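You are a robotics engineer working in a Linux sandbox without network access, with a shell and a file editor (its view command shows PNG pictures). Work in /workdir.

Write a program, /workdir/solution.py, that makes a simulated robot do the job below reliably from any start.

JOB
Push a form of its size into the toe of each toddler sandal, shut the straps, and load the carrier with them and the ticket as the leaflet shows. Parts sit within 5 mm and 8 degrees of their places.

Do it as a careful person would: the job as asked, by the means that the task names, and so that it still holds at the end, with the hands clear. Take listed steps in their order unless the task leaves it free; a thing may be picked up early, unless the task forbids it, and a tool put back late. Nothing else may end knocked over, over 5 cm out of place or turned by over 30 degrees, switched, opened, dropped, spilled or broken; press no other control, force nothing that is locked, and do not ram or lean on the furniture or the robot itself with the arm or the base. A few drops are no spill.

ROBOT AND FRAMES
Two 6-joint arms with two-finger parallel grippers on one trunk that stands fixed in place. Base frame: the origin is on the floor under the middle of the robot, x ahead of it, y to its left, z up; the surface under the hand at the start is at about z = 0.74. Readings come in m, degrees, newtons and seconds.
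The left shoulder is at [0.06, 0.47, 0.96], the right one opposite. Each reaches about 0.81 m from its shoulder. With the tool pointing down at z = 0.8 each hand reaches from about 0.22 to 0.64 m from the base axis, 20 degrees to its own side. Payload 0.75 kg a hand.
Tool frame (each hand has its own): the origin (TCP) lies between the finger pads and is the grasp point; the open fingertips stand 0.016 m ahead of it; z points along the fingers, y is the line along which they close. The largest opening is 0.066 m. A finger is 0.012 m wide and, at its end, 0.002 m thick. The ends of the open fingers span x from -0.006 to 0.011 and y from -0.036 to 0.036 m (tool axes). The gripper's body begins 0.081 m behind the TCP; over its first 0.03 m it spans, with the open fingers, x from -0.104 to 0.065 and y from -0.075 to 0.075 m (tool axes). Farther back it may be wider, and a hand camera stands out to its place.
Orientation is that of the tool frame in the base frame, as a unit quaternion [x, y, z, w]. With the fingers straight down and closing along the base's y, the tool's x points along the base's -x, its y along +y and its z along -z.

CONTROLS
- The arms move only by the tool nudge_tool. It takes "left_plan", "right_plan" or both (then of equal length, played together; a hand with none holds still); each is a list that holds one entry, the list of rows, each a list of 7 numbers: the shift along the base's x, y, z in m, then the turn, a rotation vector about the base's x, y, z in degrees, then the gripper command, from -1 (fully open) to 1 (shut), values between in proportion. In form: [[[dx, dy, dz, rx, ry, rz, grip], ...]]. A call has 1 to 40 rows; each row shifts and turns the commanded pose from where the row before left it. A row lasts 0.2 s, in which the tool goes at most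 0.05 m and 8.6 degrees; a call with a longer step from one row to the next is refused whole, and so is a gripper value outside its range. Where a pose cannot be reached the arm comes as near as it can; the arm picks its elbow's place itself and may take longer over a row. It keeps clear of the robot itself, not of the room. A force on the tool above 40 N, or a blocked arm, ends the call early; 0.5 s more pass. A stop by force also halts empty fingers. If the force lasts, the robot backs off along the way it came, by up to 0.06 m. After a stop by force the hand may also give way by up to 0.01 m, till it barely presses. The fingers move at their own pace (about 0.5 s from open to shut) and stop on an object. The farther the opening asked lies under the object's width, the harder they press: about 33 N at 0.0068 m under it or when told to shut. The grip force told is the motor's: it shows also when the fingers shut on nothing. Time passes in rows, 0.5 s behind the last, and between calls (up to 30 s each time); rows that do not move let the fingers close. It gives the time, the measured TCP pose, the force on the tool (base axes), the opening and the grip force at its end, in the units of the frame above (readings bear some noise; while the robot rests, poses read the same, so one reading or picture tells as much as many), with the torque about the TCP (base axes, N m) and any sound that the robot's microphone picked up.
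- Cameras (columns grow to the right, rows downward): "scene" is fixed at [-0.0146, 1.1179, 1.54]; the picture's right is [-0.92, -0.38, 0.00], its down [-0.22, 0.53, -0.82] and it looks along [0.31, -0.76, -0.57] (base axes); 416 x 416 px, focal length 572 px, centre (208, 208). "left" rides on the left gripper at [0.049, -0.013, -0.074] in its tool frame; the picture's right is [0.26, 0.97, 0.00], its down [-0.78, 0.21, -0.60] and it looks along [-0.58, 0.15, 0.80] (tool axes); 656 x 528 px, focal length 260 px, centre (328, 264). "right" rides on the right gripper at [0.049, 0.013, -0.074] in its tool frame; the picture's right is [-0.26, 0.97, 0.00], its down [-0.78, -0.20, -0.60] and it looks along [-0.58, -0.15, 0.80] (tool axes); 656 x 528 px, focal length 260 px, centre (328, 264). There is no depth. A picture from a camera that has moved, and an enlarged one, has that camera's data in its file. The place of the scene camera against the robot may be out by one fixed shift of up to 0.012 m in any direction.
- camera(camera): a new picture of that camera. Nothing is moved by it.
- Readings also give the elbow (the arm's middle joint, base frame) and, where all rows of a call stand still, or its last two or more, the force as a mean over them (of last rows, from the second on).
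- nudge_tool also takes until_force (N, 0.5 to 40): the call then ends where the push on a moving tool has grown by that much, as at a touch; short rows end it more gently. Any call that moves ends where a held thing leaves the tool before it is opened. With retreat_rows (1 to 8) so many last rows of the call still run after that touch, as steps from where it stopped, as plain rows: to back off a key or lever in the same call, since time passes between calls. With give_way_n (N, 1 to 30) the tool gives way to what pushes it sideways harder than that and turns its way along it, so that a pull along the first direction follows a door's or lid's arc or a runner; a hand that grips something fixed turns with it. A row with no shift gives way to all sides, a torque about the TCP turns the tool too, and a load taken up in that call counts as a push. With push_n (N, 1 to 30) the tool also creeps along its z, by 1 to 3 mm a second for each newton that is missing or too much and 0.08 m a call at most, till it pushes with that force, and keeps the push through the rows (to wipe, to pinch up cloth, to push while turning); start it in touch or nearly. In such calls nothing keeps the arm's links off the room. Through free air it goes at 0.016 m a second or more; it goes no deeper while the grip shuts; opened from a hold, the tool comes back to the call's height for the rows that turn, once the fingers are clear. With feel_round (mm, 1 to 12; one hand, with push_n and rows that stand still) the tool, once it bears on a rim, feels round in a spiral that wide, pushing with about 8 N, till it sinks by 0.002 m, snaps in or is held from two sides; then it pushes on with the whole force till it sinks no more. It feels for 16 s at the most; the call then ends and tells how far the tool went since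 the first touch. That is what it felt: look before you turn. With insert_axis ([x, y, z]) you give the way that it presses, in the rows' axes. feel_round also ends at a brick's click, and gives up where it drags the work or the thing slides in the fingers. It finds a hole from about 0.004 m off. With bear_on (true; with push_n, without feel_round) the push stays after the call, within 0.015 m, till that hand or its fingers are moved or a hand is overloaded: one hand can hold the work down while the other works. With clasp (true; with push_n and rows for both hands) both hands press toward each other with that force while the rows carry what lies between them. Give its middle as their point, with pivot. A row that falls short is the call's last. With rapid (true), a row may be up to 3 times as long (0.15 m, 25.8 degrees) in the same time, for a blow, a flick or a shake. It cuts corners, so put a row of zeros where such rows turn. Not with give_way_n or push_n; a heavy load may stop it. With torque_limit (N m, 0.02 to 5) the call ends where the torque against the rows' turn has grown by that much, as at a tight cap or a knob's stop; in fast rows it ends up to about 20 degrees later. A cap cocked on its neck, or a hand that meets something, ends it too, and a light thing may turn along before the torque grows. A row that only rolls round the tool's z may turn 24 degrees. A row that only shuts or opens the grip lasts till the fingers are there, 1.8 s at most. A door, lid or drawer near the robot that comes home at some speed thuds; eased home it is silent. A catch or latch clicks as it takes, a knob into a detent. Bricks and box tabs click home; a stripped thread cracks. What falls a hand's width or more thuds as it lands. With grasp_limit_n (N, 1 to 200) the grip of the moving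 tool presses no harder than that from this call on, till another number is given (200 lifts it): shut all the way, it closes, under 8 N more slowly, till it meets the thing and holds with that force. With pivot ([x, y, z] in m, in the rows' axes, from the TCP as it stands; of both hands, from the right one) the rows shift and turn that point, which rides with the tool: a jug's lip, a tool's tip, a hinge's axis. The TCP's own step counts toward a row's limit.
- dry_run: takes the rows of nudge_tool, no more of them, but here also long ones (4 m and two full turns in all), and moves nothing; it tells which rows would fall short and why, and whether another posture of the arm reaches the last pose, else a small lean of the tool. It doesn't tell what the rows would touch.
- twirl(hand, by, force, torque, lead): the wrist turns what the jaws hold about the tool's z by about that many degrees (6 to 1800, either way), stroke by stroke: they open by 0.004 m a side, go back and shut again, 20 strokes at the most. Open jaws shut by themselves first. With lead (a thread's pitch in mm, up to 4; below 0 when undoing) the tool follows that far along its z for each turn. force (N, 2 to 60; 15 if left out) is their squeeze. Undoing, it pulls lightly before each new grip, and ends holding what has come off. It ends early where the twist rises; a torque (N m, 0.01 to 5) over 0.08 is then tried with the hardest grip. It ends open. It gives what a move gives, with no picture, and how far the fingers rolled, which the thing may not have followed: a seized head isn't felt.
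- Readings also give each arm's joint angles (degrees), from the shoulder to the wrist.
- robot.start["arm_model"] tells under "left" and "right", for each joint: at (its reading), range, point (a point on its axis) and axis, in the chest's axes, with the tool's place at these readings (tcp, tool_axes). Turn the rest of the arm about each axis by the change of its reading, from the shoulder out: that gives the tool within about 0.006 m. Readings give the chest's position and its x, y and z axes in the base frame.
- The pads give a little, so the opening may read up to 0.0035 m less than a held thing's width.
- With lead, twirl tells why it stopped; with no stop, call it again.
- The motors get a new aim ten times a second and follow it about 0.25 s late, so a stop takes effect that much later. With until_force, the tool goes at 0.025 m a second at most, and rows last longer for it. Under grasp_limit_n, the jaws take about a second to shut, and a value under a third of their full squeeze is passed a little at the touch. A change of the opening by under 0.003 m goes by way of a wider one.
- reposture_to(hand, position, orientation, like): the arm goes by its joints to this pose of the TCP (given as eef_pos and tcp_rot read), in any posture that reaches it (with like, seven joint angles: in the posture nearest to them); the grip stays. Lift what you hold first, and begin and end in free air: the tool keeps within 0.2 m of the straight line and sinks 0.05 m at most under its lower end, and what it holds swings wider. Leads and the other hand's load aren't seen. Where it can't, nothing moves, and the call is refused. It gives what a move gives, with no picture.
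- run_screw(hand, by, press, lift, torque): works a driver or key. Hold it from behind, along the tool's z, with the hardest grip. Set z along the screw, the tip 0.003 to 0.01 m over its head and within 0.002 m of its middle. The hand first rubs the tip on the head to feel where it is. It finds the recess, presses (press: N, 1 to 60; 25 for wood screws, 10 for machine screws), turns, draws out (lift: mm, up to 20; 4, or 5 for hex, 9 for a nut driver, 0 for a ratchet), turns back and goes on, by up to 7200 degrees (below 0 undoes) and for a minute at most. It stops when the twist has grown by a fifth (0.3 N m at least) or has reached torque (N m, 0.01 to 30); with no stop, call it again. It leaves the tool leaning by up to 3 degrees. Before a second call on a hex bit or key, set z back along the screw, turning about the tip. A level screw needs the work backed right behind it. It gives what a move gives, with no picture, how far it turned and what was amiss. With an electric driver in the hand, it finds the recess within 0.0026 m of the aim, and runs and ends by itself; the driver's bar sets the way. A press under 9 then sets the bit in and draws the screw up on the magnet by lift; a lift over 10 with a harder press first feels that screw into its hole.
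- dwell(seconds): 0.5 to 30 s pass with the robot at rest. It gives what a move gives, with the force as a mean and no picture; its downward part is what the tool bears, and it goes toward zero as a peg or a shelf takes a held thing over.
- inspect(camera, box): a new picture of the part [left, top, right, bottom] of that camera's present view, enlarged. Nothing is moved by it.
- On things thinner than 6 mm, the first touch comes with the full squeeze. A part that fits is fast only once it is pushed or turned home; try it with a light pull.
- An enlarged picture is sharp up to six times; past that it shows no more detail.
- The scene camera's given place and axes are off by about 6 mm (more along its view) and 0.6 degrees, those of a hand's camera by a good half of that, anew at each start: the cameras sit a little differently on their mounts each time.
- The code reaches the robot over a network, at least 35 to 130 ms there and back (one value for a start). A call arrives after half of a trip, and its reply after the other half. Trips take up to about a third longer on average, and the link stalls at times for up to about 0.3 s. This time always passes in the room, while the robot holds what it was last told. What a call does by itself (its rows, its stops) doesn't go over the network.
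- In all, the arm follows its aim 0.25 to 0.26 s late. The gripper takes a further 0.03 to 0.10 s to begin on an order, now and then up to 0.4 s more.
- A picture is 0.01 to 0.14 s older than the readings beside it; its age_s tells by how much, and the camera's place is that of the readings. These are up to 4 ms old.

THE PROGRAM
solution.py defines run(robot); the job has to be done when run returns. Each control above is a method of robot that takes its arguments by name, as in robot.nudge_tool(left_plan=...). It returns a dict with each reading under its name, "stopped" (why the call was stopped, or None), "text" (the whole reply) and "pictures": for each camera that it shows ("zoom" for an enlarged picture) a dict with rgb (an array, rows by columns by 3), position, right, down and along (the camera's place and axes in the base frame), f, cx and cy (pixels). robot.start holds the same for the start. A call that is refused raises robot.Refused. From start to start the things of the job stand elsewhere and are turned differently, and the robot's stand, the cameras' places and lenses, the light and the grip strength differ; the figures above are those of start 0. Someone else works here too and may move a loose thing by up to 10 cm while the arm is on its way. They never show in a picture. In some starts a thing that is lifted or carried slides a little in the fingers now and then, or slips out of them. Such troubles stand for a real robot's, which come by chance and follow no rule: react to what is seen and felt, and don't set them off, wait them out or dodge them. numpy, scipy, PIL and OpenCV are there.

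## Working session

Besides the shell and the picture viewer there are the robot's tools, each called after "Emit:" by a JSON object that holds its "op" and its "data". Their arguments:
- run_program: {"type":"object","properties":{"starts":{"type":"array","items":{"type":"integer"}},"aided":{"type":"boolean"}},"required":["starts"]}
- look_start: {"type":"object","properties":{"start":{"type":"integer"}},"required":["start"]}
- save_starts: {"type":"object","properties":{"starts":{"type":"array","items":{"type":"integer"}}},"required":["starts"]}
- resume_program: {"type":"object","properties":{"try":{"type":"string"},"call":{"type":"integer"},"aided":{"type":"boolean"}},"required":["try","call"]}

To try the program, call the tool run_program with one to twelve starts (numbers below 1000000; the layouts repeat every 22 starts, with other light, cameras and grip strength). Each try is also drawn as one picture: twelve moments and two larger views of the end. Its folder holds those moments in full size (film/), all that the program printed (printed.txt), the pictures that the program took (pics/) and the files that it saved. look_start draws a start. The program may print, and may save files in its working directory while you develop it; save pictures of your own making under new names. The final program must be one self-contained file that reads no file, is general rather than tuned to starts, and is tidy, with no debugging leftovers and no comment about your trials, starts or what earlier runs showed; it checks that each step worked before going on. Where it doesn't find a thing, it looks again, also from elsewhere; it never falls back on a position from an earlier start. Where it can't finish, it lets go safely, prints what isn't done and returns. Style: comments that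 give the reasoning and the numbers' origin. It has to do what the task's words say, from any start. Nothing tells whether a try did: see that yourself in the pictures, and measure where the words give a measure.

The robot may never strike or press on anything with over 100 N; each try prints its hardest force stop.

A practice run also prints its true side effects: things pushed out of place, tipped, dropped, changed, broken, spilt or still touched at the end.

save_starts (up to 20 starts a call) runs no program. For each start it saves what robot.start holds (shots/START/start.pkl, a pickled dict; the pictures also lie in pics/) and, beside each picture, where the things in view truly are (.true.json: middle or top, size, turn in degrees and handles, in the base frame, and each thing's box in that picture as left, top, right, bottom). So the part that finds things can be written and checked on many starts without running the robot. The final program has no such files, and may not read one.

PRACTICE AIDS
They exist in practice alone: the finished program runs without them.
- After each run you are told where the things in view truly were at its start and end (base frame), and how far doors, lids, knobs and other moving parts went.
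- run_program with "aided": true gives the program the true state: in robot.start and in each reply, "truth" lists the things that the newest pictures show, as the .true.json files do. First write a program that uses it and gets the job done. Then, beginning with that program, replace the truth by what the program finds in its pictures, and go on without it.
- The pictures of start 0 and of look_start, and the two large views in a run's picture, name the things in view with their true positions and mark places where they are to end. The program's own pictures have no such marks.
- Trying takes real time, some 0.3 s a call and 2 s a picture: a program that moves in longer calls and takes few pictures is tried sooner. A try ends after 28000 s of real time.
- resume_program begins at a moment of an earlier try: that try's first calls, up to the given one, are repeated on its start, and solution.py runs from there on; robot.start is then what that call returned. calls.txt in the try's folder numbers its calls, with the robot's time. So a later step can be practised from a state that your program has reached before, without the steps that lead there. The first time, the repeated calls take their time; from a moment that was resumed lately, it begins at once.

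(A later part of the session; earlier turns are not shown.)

View /workdir/tmp/m.png

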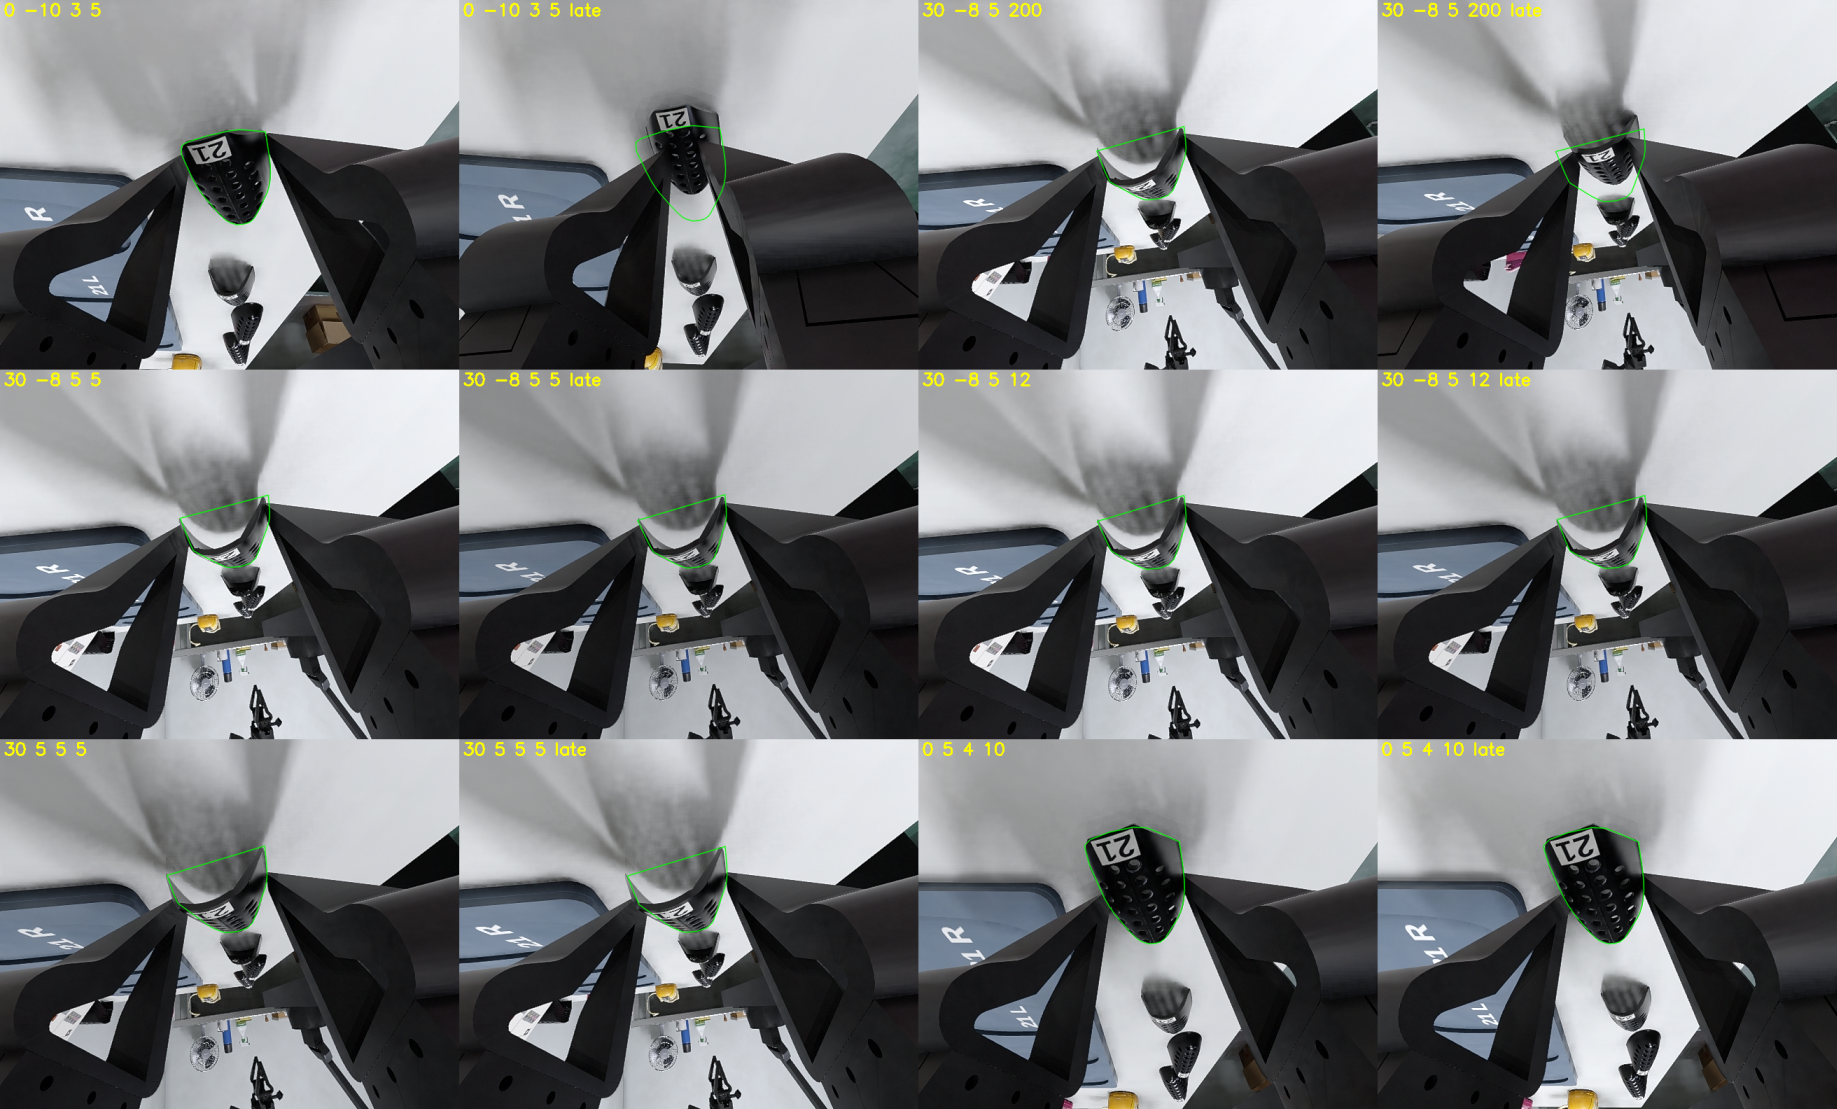

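```bash
cd /workdir && ls && cat mk.sh && wc -l src/*.py dev/*.py && cat src/p1_geometry.py src/p2_arm.py
```

```text
__pycache__
chk.py
dev
mk.sh
mont.py
pics
runs
shots
solution.py
src
start0
tab.py
tmp
#!/bin/bash
cd /workdir; cat src/p*.py dev/devlib.py dev/$1.py > solution.py; cat src/p*.py dev/devlib.py > dev/lib.py; python3 -m py_compile solution.py
   111 src/p1_geometry.py
   213 src/p2_arm.py
   182 src/p3_view.py
    91 src/p4_shapes.py
   124 src/p5_fit.py
    61 dev/ba.py
    72 dev/base0.py
    29 dev/carve.py
   141 dev/devlib.py
    30 dev/e1.py
    17 dev/e2.py
    13 dev/e3.py
    27 dev/e4.py
    33 dev/e5.py
    38 dev/e6.py
    21 dev/e7.py
    39 dev/errm.py
    77 dev/fitshape.py
    68 dev/fitshape2.py
    20 dev/fitshape3.py
    32 dev/fitshape4.py
    60 dev/fitshape5.py
    20 dev/fitshape6.py
    30 dev/fr.py
    20 dev/fr2.py
   862 dev/lib.py
    21 dev/recal.py
    12 dev/sh.py
     6 dev/t1.py
    14 dev/t2.py
    18 dev/t3.py
    43 dev/vw.py
  2545 total
import itertools

import cv2
import numpy as np
from scipy.interpolate import CubicSpline
from scipy.optimize import least_squares
from scipy.spatial.transform import Rotation

DEG = np.pi / 180
MM = 0.001
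TABLE = 0.74


class Failed(Exception):
    """A step did not work out; the message says which."""


# ---------------------------------------------------------------- geometry

def rot(axis, angle):
    """Rotation about the x (0), y (1) or z (2) axis."""
    c, s = np.cos(angle), np.sin(angle)
    i, j = (axis + 1) % 3, (axis + 2) % 3
    R = np.eye(3)
    R[i, i], R[i, j], R[j, i], R[j, j] = c, -s, s, c
    return R


def exp_rot(vector):
    return cv2.Rodrigues(np.asarray(vector, float))[0]


def log_rot(R):
    return Rotation.from_matrix(R).as_rotvec()


def frame(position=(0, 0, 0), R=np.eye(3)):
    T = np.eye(4)
    T[:3, :3], T[:3, 3] = R, position
    return T


def small_motion(x):
    """Pose from a shift and a rotation vector."""
    return frame(x[:3], exp_rot(x[3:6]))


def flat(x, y, yaw, z=TABLE):
    """Pose of a thing that stands level."""
    return frame((x, y, z), rot(2, yaw))


def inv(T):
    return frame(-T[:3, 3] @ T[:3, :3], T[:3, :3].T)


def apply(T, points):
    return np.asarray(points) @ T[:3, :3].T + T[:3, 3]


def shifted(T, shift):
    """The pose moved along the base's axes."""
    return frame(shift) @ T


def raised(T, height):
    return shifted(T, (0, 0, height))


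def yaw_of(T):
    return np.arctan2(T[1, 0], T[0, 0])


def wrap(angle):
    return (angle + np.pi) % (2 * np.pi) - np.pi


def gap(A, B):
    """Distance and angle between two poses."""
    cosine = (np.sum(A[:3, :3] * B[:3, :3]) - 1) / 2
    return np.linalg.norm(A[:3, 3] - B[:3, 3]), np.arccos(np.clip(cosine, -1, 1))


def between(A, B, share):
    turn = log_rot(B[:3, :3] @ A[:3, :3].T)
    return frame(A[:3, 3] + share * (B[:3, 3] - A[:3, 3]), exp_rot(share * turn) @ A[:3, :3])


def unit(v):
    return v / np.maximum(np.linalg.norm(v, axis=-1, keepdims=True), 1e-12)


def pointing(heading, lean=0.0, side=0.0):
    """Tool orientation: fingers down, closing across `heading`, which is the way the hand's camera faces.

    The fingertips are then swung by `lean` toward the heading and by `side` to the left of it.
    """
    return rot(2, heading) @ rot(0, side) @ rot(1, np.pi - lean)


def resample(points, step, closed=True):
    """Evenly spaced points along a polyline."""
    line = np.vstack([points, points[:1]]) if closed else np.asarray(points)
    length = np.r_[0, np.cumsum(np.linalg.norm(np.diff(line, axis=0), axis=1))]
    at = np.linspace(0, length[-1], max(int(length[-1] / step), 2) + 1)
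    at = at[:-1] if closed else at
    return np.stack([np.interp(at, length, column) for column in line.T], axis=1)


def at_height(points, z):
    return np.c_[points[:, :2], np.broadcast_to(z, len(points))]


# ---------------------------------------------------------------- the arms

# Link sizes, worked out from robot.start["arm_model"]; the upper arm is cranked.
UPPER_ARM, CRANK, FOREARM, HAND = 0.30585, 11.23 * DEG, 0.3, 0.1997
JOINTS = [0, 1, 3, 4, 5, 6]         # the third of the seven readings is a dummy
# Working range of the joints: some degrees inside their stops, and away from the straight
# elbow and the straight wrist, where small steps of the tool need large ones of the joints.
JOINT_LOW = np.array([-120, -60, 28, -110, 12, -168]) * DEG
JOINT_HIGH = np.array([120, 65, 145, 110, 120, 168]) * DEG
# Expected size of the errors that calibration solves for, in the order of Arm.errors:
# joint zeros, camera shift and turn on its mount, shift and tilt of the arm's foot.
ERROR_SIZES = np.r_[np.array([1.5, 1.5, 1.5, 4, 2, 2]) * DEG, [4 * MM] * 3, [0.4 * DEG] * 3,
                    [5 * MM] * 3, [0.4 * DEG] * 2]
# The joints are soft: they sag under the arm's weight (per N m) and stick inside a band
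# (at no load, and per N m). Measured by stepping each joint to and fro in free air.
SAG = np.array([0, 0.17, 0.095, 0.65, 0.35, 0]) * DEG
STICK = np.array([0.15, 0.5, 0.5, 0.13, 0.22, 0.2]) * DEG
STICK_PER_LOAD = np.array([0, 0.085, 0, 0, 0, 0]) * DEG
ROW_SHIFT, ROW_TURN = 0.049, 8.4 * DEG      # just inside what one row may do
FULL_OPENING = 0.066


class Arm:
    """One arm: calibrated kinematics, and moves that make up for sag and friction.

    Poses are true tool poses in the table's frame; joint angles are as the motors read them.
    """

    def __init__(self, robot, name):
        self.robot, self.name, self.reply = robot, name, robot.start
        self.side = 1 if name == "left" else -1
        model = robot.start["arm_model"][name]
        self.shoulder = np.add(robot.start["chest position"], model["point"][1])
        self.errors = np.zeros(len(ERROR_SIZES))
        self.joints = np.array(model["at"])[JOINTS] * DEG
        self.mount = inv(self.ideal_pose(self.joints)) @ stated_camera_pose(robot.start["pictures"][name])
        self.wanted = self.joints.copy()
        self.command = self.ideal_pose(self.joints - SAG * self.weight_torques(self.joints))
        self.slack = np.zeros(6)            # the side of its friction band that each joint is on, -1 to 1
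        self.trim = np.zeros((2, 6))        # learnt remainder of the lag, for each way of turning
        self.grip = -1.0
        self.whites = []                    # the table's colour in this hand's pictures

    # -- kinematics

    def links(self, q):
        """Elbow, wrist and the orientations of shoulder, forearm, wrist and tool."""
        s = -self.side
        turret = rot(2, s * q[0])
        elbow = self.shoulder + UPPER_ARM * turret @ rot(1, q[1] + CRANK)[:, 2]
        forearm = turret @ rot(1, q[1] + q[2]) @ rot(2, s * q[3])
        tool = forearm @ rot(1, q[4]) @ rot(2, s * q[5])
        return elbow, elbow + FOREARM * forearm[:, 2], turret, forearm, tool

    def ideal_pose(self, q):
        _, wrist, _, _, tool = self.links(q)
        return frame(wrist + HAND * tool[:, 2], tool)

    def ideal_joints(self, T):
        """Inverse of ideal_pose with the elbow up; None when out of reach."""
        s = -self.side
        x, y, z = T[:3, 3] - HAND * T[:3, 2] - self.shoulder
        cosine = (x * x + y * y + z * z - UPPER_ARM ** 2 - FOREARM ** 2) / (2 * UPPER_ARM * FOREARM)
        if abs(cosine) > 1:
            return None
        bend, azimuth = np.arccos(cosine), np.arctan2(y, x)
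        upper = np.arctan2(np.hypot(x, y), z) - np.arctan2(FOREARM * np.sin(bend), UPPER_ARM + FOREARM * cosine)
        M = (rot(2, azimuth) @ rot(1, upper + bend)).T @ T[:3, :3]
        return np.array([s * azimuth, upper - CRANK, bend + CRANK, s * np.arctan2(M[1, 2], M[0, 2]),
                         np.arccos(np.clip(M[2, 2], -1, 1)), s * np.arctan2(M[2, 1], -M[2, 0])])

    def foot(self, errors):
        tilt = exp_rot([errors[15], errors[16], 0])
        return frame(self.shoulder + errors[12:15] - tilt @ self.shoulder, tilt)

    def tool_pose(self, q, errors=None):
        errors = self.errors if errors is None else errors
        return self.foot(errors) @ self.ideal_pose(q + errors[:6])

    def camera_mount(self, errors=None):
        errors = self.errors if errors is None else errors
        return frame(self.mount[:3, 3] + errors[6:9], exp_rot(errors[9:12]) @ self.mount[:3, :3])

    def camera_pose(self, q, errors=None):
        return self.tool_pose(q, errors) @ self.camera_mount(errors)

    def solve(self, T, margin=0.0):
        """Joint readings that put the tool at T, or None if that is outside the working range."""
        q = self.ideal_joints(inv(self.foot(self.errors)) @ T)
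        if q is None:
            return None
        q -= self.errors[:6]
        return q if np.all(q > JOINT_LOW + margin) and np.all(q < JOINT_HIGH - margin) else None

    def weight_torques(self, q):
        """Gravity's torque on each joint, from rough link masses (the scale is absorbed in SAG)."""
        elbow, wrist, turret, forearm, tool = self.links(q)
        hand = (0.9, wrist + tool @ (-0.01, 0, 0.09))
        lower = (0.75, elbow + 0.6 * (wrist - elbow))
        upper = (0.8, self.shoulder + 0.7 * (elbow - self.shoulder))

        def about(axis, point, *loads):
            lever = sum(mass * (centre - point) for mass, centre in loads)
            return 9.81 * (axis[1] * lever[0] - axis[0] * lever[1])

        return np.array([0, about(turret[:, 1], self.shoulder, upper, lower, hand),
                         about(turret[:, 1], elbow, lower, hand), about(-self.side * forearm[:, 2], wrist, hand),
                         about(forearm[:, 1], wrist, hand), 0])

    # -- readings

    @property
    def pose(self):
        return self.tool_pose(self.joints)

    @property
    def goal(self):
        """Where the last move was meant to end."""
        return self.tool_pose(self.wanted)

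    @property
    def opening(self):
        return self.reply[self.name + "_opening"]

    def take_reading(self, reply):
        self.reply = reply
        coarse = np.array(reply[self.name + "_joint angles"])[JOINTS] * DEG
        # The position is told more finely than the joint angles, so the angles are worked back from it.
        q = self.ideal_joints(frame(reply[self.name + "_eef_pos"], self.ideal_pose(coarse)[:3, :3]))
        self.joints = q if q is not None and np.abs(q - coarse).max() < 1 * DEG else coarse

    # -- moves

    def send(self, commands, **options):
        """Play commanded poses, one a row, split where a row would be too long."""
        rows, last = [], self.command
        for T in commands:
            shift, turn = T[:3, 3] - last[:3, 3], log_rot(T[:3, :3] @ last[:3, :3].T)
            parts = int(max(np.linalg.norm(shift) / ROW_SHIFT, np.linalg.norm(turn) / ROW_TURN)) + 1
            rows += [[*(shift / parts).tolist(), *(turn / parts / DEG).tolist(), self.grip]] * parts
            last = T
        self.command = last
        for first in range(0, len(rows), 40):
            reply = self.robot.nudge_tool(**{self.name + "_plan": [rows[first:first + 40]]}, **options)
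            self.take_reading(reply)
            if reply["stopped"]:
                self.rebase()
                raise Failed(f"the {self.name} arm was stopped: {reply['stopped']}")

    def rebase(self):
        """After a stop the robot holds the pose that it reads."""
        self.command = self.ideal_pose(self.joints)
        self.wanted, self.slack = self.joints.copy(), np.zeros(6)

    def lead(self, q):
        """The command that brings the joints to q: ahead by the sag and by the friction band."""
        load = self.weight_torques(q)
        share = (1 + self.slack) / 2
        return self.ideal_pose(q - SAG * load + self.slack * (STICK + STICK_PER_LOAD * np.abs(load))
                               + (1 - share) * self.trim[0] + share * self.trim[1])

    def follow(self, path, free=True, **options):
        """Run through joint angles, one set a row. In free air the lag that is left over is learnt."""
        commands, last = [], self.joints
        for q in path:
            self.slack = np.clip(self.slack + (q - last) / (0.04 * DEG), -1, 1)
            commands.append(self.lead(q))
            last = q
        before, self.wanted = self.joints, last
        self.send(commands + commands[-1:], **options)
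        if free:
            miss = np.clip(self.wanted - self.joints, -0.6 * DEG, 0.6 * DEG)
            way = (self.slack > 0).astype(int)
            self.trim[way, np.arange(6)] += 0.7 * miss * (np.abs(self.slack) > 0.9)
            self.trim = np.clip(self.trim, -1.2 * DEG, 1.2 * DEG)

    def settle(self, tolerance, tries=6):
        """Close in on the goal until the tool is within the tolerance."""
        for _ in range(tries):
            distance, angle = gap(self.pose, self.goal)
            if distance < tolerance and angle < 12 * tolerance:
                break
            self.follow([self.wanted])

    def straight_path(self, poses, step):
        path, last = [], self.goal
        for T in poses:
            distance, angle = gap(last, T)
            count = int(max(distance / step, angle / min(8 * step, 7 * DEG))) + 1
            path += [self.solve(between(last, T, (k + 1) / count), -4 * DEG) for k in range(count)]
            last = T
        if any(q is None for q in path):
            raise Failed(f"the {self.name} arm cannot reach along its way")
        return path

    def move(self, *poses, step=0.02, tolerance=None, free=True):
        """Straight lines through the poses, `step` metres a row."""
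        self.follow(self.straight_path(poses, step), free)
        if tolerance:
            self.settle(tolerance)

    def joint_path(self, start, end, step=0.035):
        """Joint angles blended from start to end, easing in and out."""
        swing = np.abs(end - start)
        count = int(max(swing @ (0.6, 0.6, 0.4, 0.15, 0.2, 0) / step, np.linalg.norm(swing[2:]) / (6.5 * DEG))) + 3
        speeds = np.minimum(np.minimum(np.arange(count), np.arange(count)[::-1]) + 1, 3)
        return [start + share * (end - start) for share in np.cumsum(speeds) / speeds.sum()]

    def set_opening(self, opening, **options):
        self.grip = float(np.clip(1 - 2 * opening / FULL_OPENING, -1, 1))
        self.send([self.command] * 3, **options)
```

```bash
cd /workdir && cat src/p3_view.py src/p4_shapes.py
```

```text
# ---------------------------------------------------------------- pictures

def stated_camera_pose(picture):
    axes = np.c_[picture["right"], picture["down"], picture["along"]]
    return frame(picture["position"], Rotation.from_matrix(axes).as_matrix())


class View:
    """A hand camera's picture, balanced so that the table is (1, 1, 1), with the joint angles it was taken at."""

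    def __init__(self, arm, picture, wide):
        self.arm, self.opening = arm, arm.opening
        self.joints = arm.ideal_joints(stated_camera_pose(picture) @ inv(arm.mount))
        self.focal, self.centre = picture["f"], np.array([picture["cx"], picture["cy"]])
        rgb = picture["rgb"].astype(np.float32)
        if wide:
            arm.whites.append(table_colour(rgb))
        self.image = rgb / np.median(arm.whites, axis=0).astype(np.float32)
        self.size = np.array(rgb.shape[1::-1])
        self.pose = arm.camera_pose(self.joints)
        self.tool = arm.tool_pose(self.joints)
        self.fingers = finger_mask(self)

    def project(self, points, pose=None):
        local = apply(inv(self.pose if pose is None else pose), points)
        return local[..., :2] / np.maximum(local[..., 2:], 0.005) * self.focal + self.centre

    def on_plane(self, pixels, z):
        """Where the rays through the pixels meet the level plane at height z."""
        rays = np.c_[(pixels - self.centre) / self.focal, np.ones(len(pixels))] @ self.pose[:3, :3].T
        return self.pose[:3, 3] + rays * (z - self.pose[2, 3]) / np.minimum(rays[:, 2:], -1e-3)


def table_colour(rgb):
    """The typical colour of the bright, nearly grey pixels."""
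    pixels = rgb[::4, ::4].reshape(-1, 3)
    level = pixels.mean(axis=1)
    greyish = np.ptp(pixels, axis=1) < 0.22 * level
    if greyish.sum() < 50:
        return np.float32([190, 190, 190])
    return np.median(pixels[greyish & (level >= 0.75 * np.percentile(level[greyish], 97))], axis=0)


def sample(image, pixels):
    """Bilinear values at a two-dimensional array of pixel positions; NaN outside the picture."""
    at = pixels.astype(np.float32) - 0.5
    return cv2.remap(image, at[..., 0], at[..., 1], cv2.INTER_LINEAR,
                     borderMode=cv2.BORDER_CONSTANT, borderValue=(np.nan,) * 4)


def blueness(image):
    return (image[..., 2] - image[..., 0]) / (image.mean(axis=-1) + 0.1)


def find_edges(view, pixels, normals, reach, inside, outside):
    """Along each normal, the strongest change of colour with `inside` colour before and `outside` colour after it.

    Returns the offsets in pixels and which of them were found.
    """
    steps = np.arange(-round(reach) - 3.5, round(reach) + 3.6, 0.5)
    colours = sample(view.image, pixels[:, None] + steps[:, None] * normals[:, None])
    change = colours[:, 9:-5] - colours[:, 5:-9]
    # Changes of hue count more than those of brightness, which shadows cause too.
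    strength = np.sqrt(np.sum(change ** 2, axis=-1) + 12 * np.var(change, axis=-1))
    score = np.nan_to_num(strength * (inside(colours[:, :-14]) & outside(colours[:, 14:])))
    best = np.clip(score.argmax(axis=1), 1, score.shape[1] - 2)
    before, peak, after = (strength[np.arange(len(best)), best + k] for k in (-1, 0, 1))
    offsets = steps[7:-7][best] + 0.25 * np.clip((before - after) / np.minimum(before - 2 * peak + after, -1e-6), -2, 2)
    found = (score.max(axis=1) > 0.1) & (peak >= before) & (peak >= after) & np.isfinite(offsets)
    return offsets, found


# ---------------------------------------------------------------- the carrier

# The carrier's frame: origin on the table under its middle, x toward the toes, y toward pocket 24 L.
PLATE_HALF, PLATE_CORNER, PLATE_TOP = np.array([0.108, 0.21]), 0.012, 0.012


def plate_outline():
    quarter = np.linspace(0, np.pi / 2, 8)
    arcs = [(PLATE_HALF - PLATE_CORNER) * sign + PLATE_CORNER * np.c_[np.cos(quarter + k * np.pi / 2),
                                                                      np.sin(quarter + k * np.pi / 2)]
            for k, sign in enumerate([(1, 1), (-1, 1), (-1, -1), (1, -1)])]
    points = resample(np.vstack(arcs), 0.005)
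    along = unit(np.roll(points, -1, axis=0) - np.roll(points, 1, axis=0))
    return at_height(points, 0), at_height(along, 0), at_height(along[:, ::-1] * (1, -1), 0)


def is_plate(colours):
    return (blueness(colours) > 0.14) & (colours[..., 1] > colours[..., 0])


def is_table(colours):
    level = colours.mean(axis=-1)
    return (level > 0.55) & (np.ptp(colours, axis=-1) < 0.16 * level)


def brightness(colours):
    return colours.mean(axis=-1)


def rough_carrier_pose(view):
    """The carrier from the largest blue patch; None unless all of it is in the picture."""
    smooth = cv2.GaussianBlur(view.image, (0, 0), 1.2)
    blue = (is_plate(smooth) & (brightness(smooth) > 0.22)).astype(np.uint8)
    outlines, _ = cv2.findContours(cv2.morphologyEx(blue, cv2.MORPH_OPEN, np.ones((5, 5), np.uint8)),
                                   cv2.RETR_EXTERNAL, cv2.CHAIN_APPROX_NONE)
    if not outlines:
        return None
    outline = view.on_plane(max(outlines, key=cv2.contourArea)[:, 0] + 0.5, TABLE + PLATE_TOP)
    (x, y), sides, angle = cv2.minAreaRect(outline[:, :2].astype(np.float32))
    # Before calibration the camera's tilt can stretch the plate by about a fifth.
    if np.abs(np.sort(sides) / (2 * PLATE_HALF) - 1).max() > 0.25:
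        return None
    return flat(x, y, (angle + (90 if sides[0] > sides[1] else 0)) * DEG)


def fit_plate(view, carrier, reaches):
    """The camera's pose in the carrier's frame, from the plate's outline.

    Returns that pose and a matrix that turns an error of it into standard deviations,
    or None if too little of the outline fits.
    """
    base, along, outward = plate_outline()
    guess = inv(carrier) @ view.pose
    x = np.zeros(6)
    for reach in reaches:
        camera = guess @ small_motion(x)
        # Where the plate's side faces the camera, the silhouette is its lower edge.
        hidden = np.sum((camera[:3, 3] - base) * outward, axis=1) < 0
        points = at_height(base, PLATE_TOP * hidden)
        pixels = view.project(points, camera)
        normals = unit(view.project(points + MM * along, camera) - pixels)[:, ::-1] * (1, -1)
        normals *= np.sign(np.sum(normals * (view.project(points + MM * outward, camera) - pixels), axis=1))[:, None]
        offsets, found = find_edges(view, pixels, normals, reach, is_plate, is_table)
        if found.sum() < 40:
            return None
        points, normals, edges = points[found], normals[found], (pixels + offsets[:, None] * normals)[found]

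        def misfit(x):
            off = np.sum((view.project(points, guess @ small_motion(x)) - edges) * normals, axis=1)
            return np.r_[off, x * reach / 6 / np.repeat([0.03, 0.1], 3)]

        fit = least_squares(misfit, x, loss="cauchy", f_scale=reach / 6, x_scale=0.01)
        x = fit.x
    good = np.abs(fit.fun[:-6]) < 0.7
    if good.sum() < 40 or good.mean() < 0.7:
        return None
    # Neighbouring edge points err alike, so each counts as 0.5 px; the arm model itself is good to 0.2 mm and 0.06 degrees.
    spread = 0.5 ** 2 * np.linalg.inv(fit.jac.T @ fit.jac) + np.diag(np.repeat([0.2 * MM, 0.06 * DEG], 3) ** 2)
    return guess @ small_motion(x), np.linalg.inv(np.linalg.cholesky(spread))


def adjust(arms, sightings, carriers):
    """Solve for both arms' errors and the carrier's places so that all sightings of it agree.

    A sighting is (arm, joint angles, index into carriers, camera pose in the carrier's frame, weight).
    Updates arms and carriers in place and returns each sighting's misfit in standard deviations.
    """
    count = len(ERROR_SIZES)

    def unpack(x):
        errors = {arm: x[k * count:(k + 1) * count] * ERROR_SIZES for k, arm in enumerate(arms)}
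        return errors, [flat(*place) for place in x[len(arms) * count:].reshape(-1, 3) * 0.01]

    def misfits(x):
        errors, places = unpack(x)
        rows = []
        for arm, joints, index, seen, weight in sightings:
            off = inv(places[index] @ seen) @ arm.camera_pose(joints, errors[arm])
            rows.append(weight @ np.r_[off[:3, 3], cv2.Rodrigues(off[:3, :3])[0][:, 0]])
        return np.array(rows)

    start = np.r_[np.concatenate([arm.errors / ERROR_SIZES for arm in arms]),
                  np.ravel([(T[0, 3], T[1, 3], yaw_of(T)) for T in carriers]) / 0.01]
    x = least_squares(lambda x: np.r_[misfits(x).ravel(), x[:len(arms) * count]], start, method="lm").x
    errors, carriers[:] = unpack(x)
    for arm in arms:
        arm.errors = errors[arm]
    return np.linalg.norm(misfits(x), axis=1) / np.sqrt(6)


# ---------------------------------------------------------------- shapes

# Things are modelled as unions of convex parts. The numbers (mm) were fitted to outlines in
# calibrated close-ups of size 24; size 21 is the same shape, scaled by the ratio of the lengths.
SCALE = {24: 1.0, 21: 0.895}
FOOTBED = 12.5
BALL = unit(np.array([p for p in itertools.product((-1.0, 0.0, 1.0), repeat=3) if any(p)]))


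def rounded(first, last, count, *fullness):
    """An arc of the unit circle, squared off the more the farther `fullness` is above 2."""
    angles = np.linspace(first, last, count) * DEG
    arc = np.c_[np.cos(angles), np.sin(angles)]
    return np.sign(arc) * np.abs(arc) ** (2 / np.array(fullness))


def mirrored(points):
    return np.vstack([points, points[::-1] * (1, -1, 1)])


def dome(rim, heights, arch, base):
    """Copies of an arch, stood on the points (x, half width) of a rim."""
    return np.array([(x, width * y, base + height * z) for (x, width), height in zip(rim, heights) for y, z in arch])


def box(x, y, z):
    return np.array(list(itertools.product(x, y, z)), float)


# The padded edge of the heel wall, from its front end to the middle of the back.
COLLAR = CubicSpline(range(-3, 4), [(-35.5, 33.4, 46.2), (-58.3, 27.2, 45.3), (-70.5, 17.8, 48.1), (-75.7, 0, 54.6),
                                    (-70.5, -17.8, 48.1), (-58.3, -27.2, 45.3), (-35.5, -33.4, 46.2)])
VAMP_EDGE = 23.6


def sandal_parts(size, foot):
    """Sole, toe cap and three pieces of the heel wall. x points to the toe; foot is 1 for left and -1 for right."""
    rim = np.r_[rounded(0, 90, 15, 3.2, 2.7) * (61.5, 36.2), rounded(95, 180, 15, 2.7, 2.85) * (101.3, 36.2)] + (19.9, 0)
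    sole = mirrored(np.vstack([at_height(rim, 0.6), at_height(rim, 13.6)]))
    cap = rounded(0, 90, 12, 3.2, 2.7)
    heights = (36.8 - 11.2 * cap[:, 0]) * cap[:, 1] ** 0.7
    toe = dome(cap * (57.2, 35.5) + (VAMP_EDGE, 0), heights, rounded(0, 180, 13, 3.65, 2.2), 13.6)
    top = COLLAR(np.linspace(-3, 3, 13))
    bottom = at_height(top * (1.113, 0.98, 1) + (4.1, 0, 0), 16.6)
    heel = [(np.r_[top[k:k + 5], bottom[k:k + 5]][:, None] + 3 * BALL).reshape(-1, 3) for k in (0, 4, 8)]
    for part in sole, toe:      # the toe is drawn toward the inner side
        part[:, 1] -= foot * 4.8 * np.clip((part[:, 0] - 19) / 62.4, 0, 1) ** 2.35
    return [part * SCALE[size] * MM for part in (sole, toe, *heel)]


# The strap is a stiff band on a hinge at the sandal's inner side; its line is given across the sandal, as it stands open.
HINGE, STRAP_OPEN, STRAP_EDGES = np.array([36.0, 21.0]), 95 * DEG, (-2.0, 19.5)
STRAP_LINE = np.array([(36, 21), (52, 21), (68, 27), (79, 42), (82, 58), (77, 75), (62, 88), (45, 89)])


def strap_points(size, foot, angle, line=STRAP_LINE):
    """Points of the strap's middle line, with the strap open by this angle."""
    across = (line - HINGE) @ rot(2, STRAP_OPEN - angle)[:2, :2].T + HINGE
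    return np.c_[np.full(len(line), np.mean(STRAP_EDGES)), across * (-foot, 1)] * SCALE[size] * MM


def strap_parts(size, foot, angle):
    line = strap_points(size, foot, angle)
    edges = box(np.subtract(STRAP_EDGES, np.mean(STRAP_EDGES)) * SCALE[size], (-1, 1), (-1, 1)) * MM
    return [(line[k:k + 2, None] + edges).reshape(-1, 3) for k in range(len(line) - 1)]


FORM_HALF_LENGTH, FORM_HEIGHT = 37.5, 34.5


def form_parts(size):
    """A form is one shell: x points to its nose, and its open rear leans back to the lip."""
    nose = rounded(0, 90, 12, 2.2)
    arch = np.array([(1, 0), (0.61, 0.65), (0.48, 0.85), (0.31, 0.96), (0, 1)])
    arch = np.r_[arch, arch[-2::-1] * (-1, 1)]
    front = dome(nose * (43.5, 25.6) - (6, 0), (29.4 - 6.6 * nose[:, 0]) * nose[:, 1] ** 0.62, arch, 0)
    rear = np.c_[-20.4 - 17.1 * arch[:, 1], arch * (25.6, FORM_HEIGHT)]
    return [np.vstack([front, rear]) * SCALE[size] * MM]


# A finger's cross-section (mm, tool axes) by the height above the TCP, measured in side views:
# height, least x, greatest x, inner face and outer face from half the opening.
FINGER = np.array([(-16, -4, 8, 0, 2), (0, -10, 11, 1.4, 8.5), (20, -19, 16, 3, 19.5), (30, -23, 19, 4, 25),
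                   (45, -30, 27, 5, 27), (70, -30, 27, 5, 27)], float)


def finger_parts(opening):
    points = np.vstack([box((x0, x1), (inner, outer), [-h]) for h, x0, x1, inner, outer in FINGER]) * MM
    return [(points + (0, opening / 2, 0)) * (1, side, 1) for side in (1, -1)]
```

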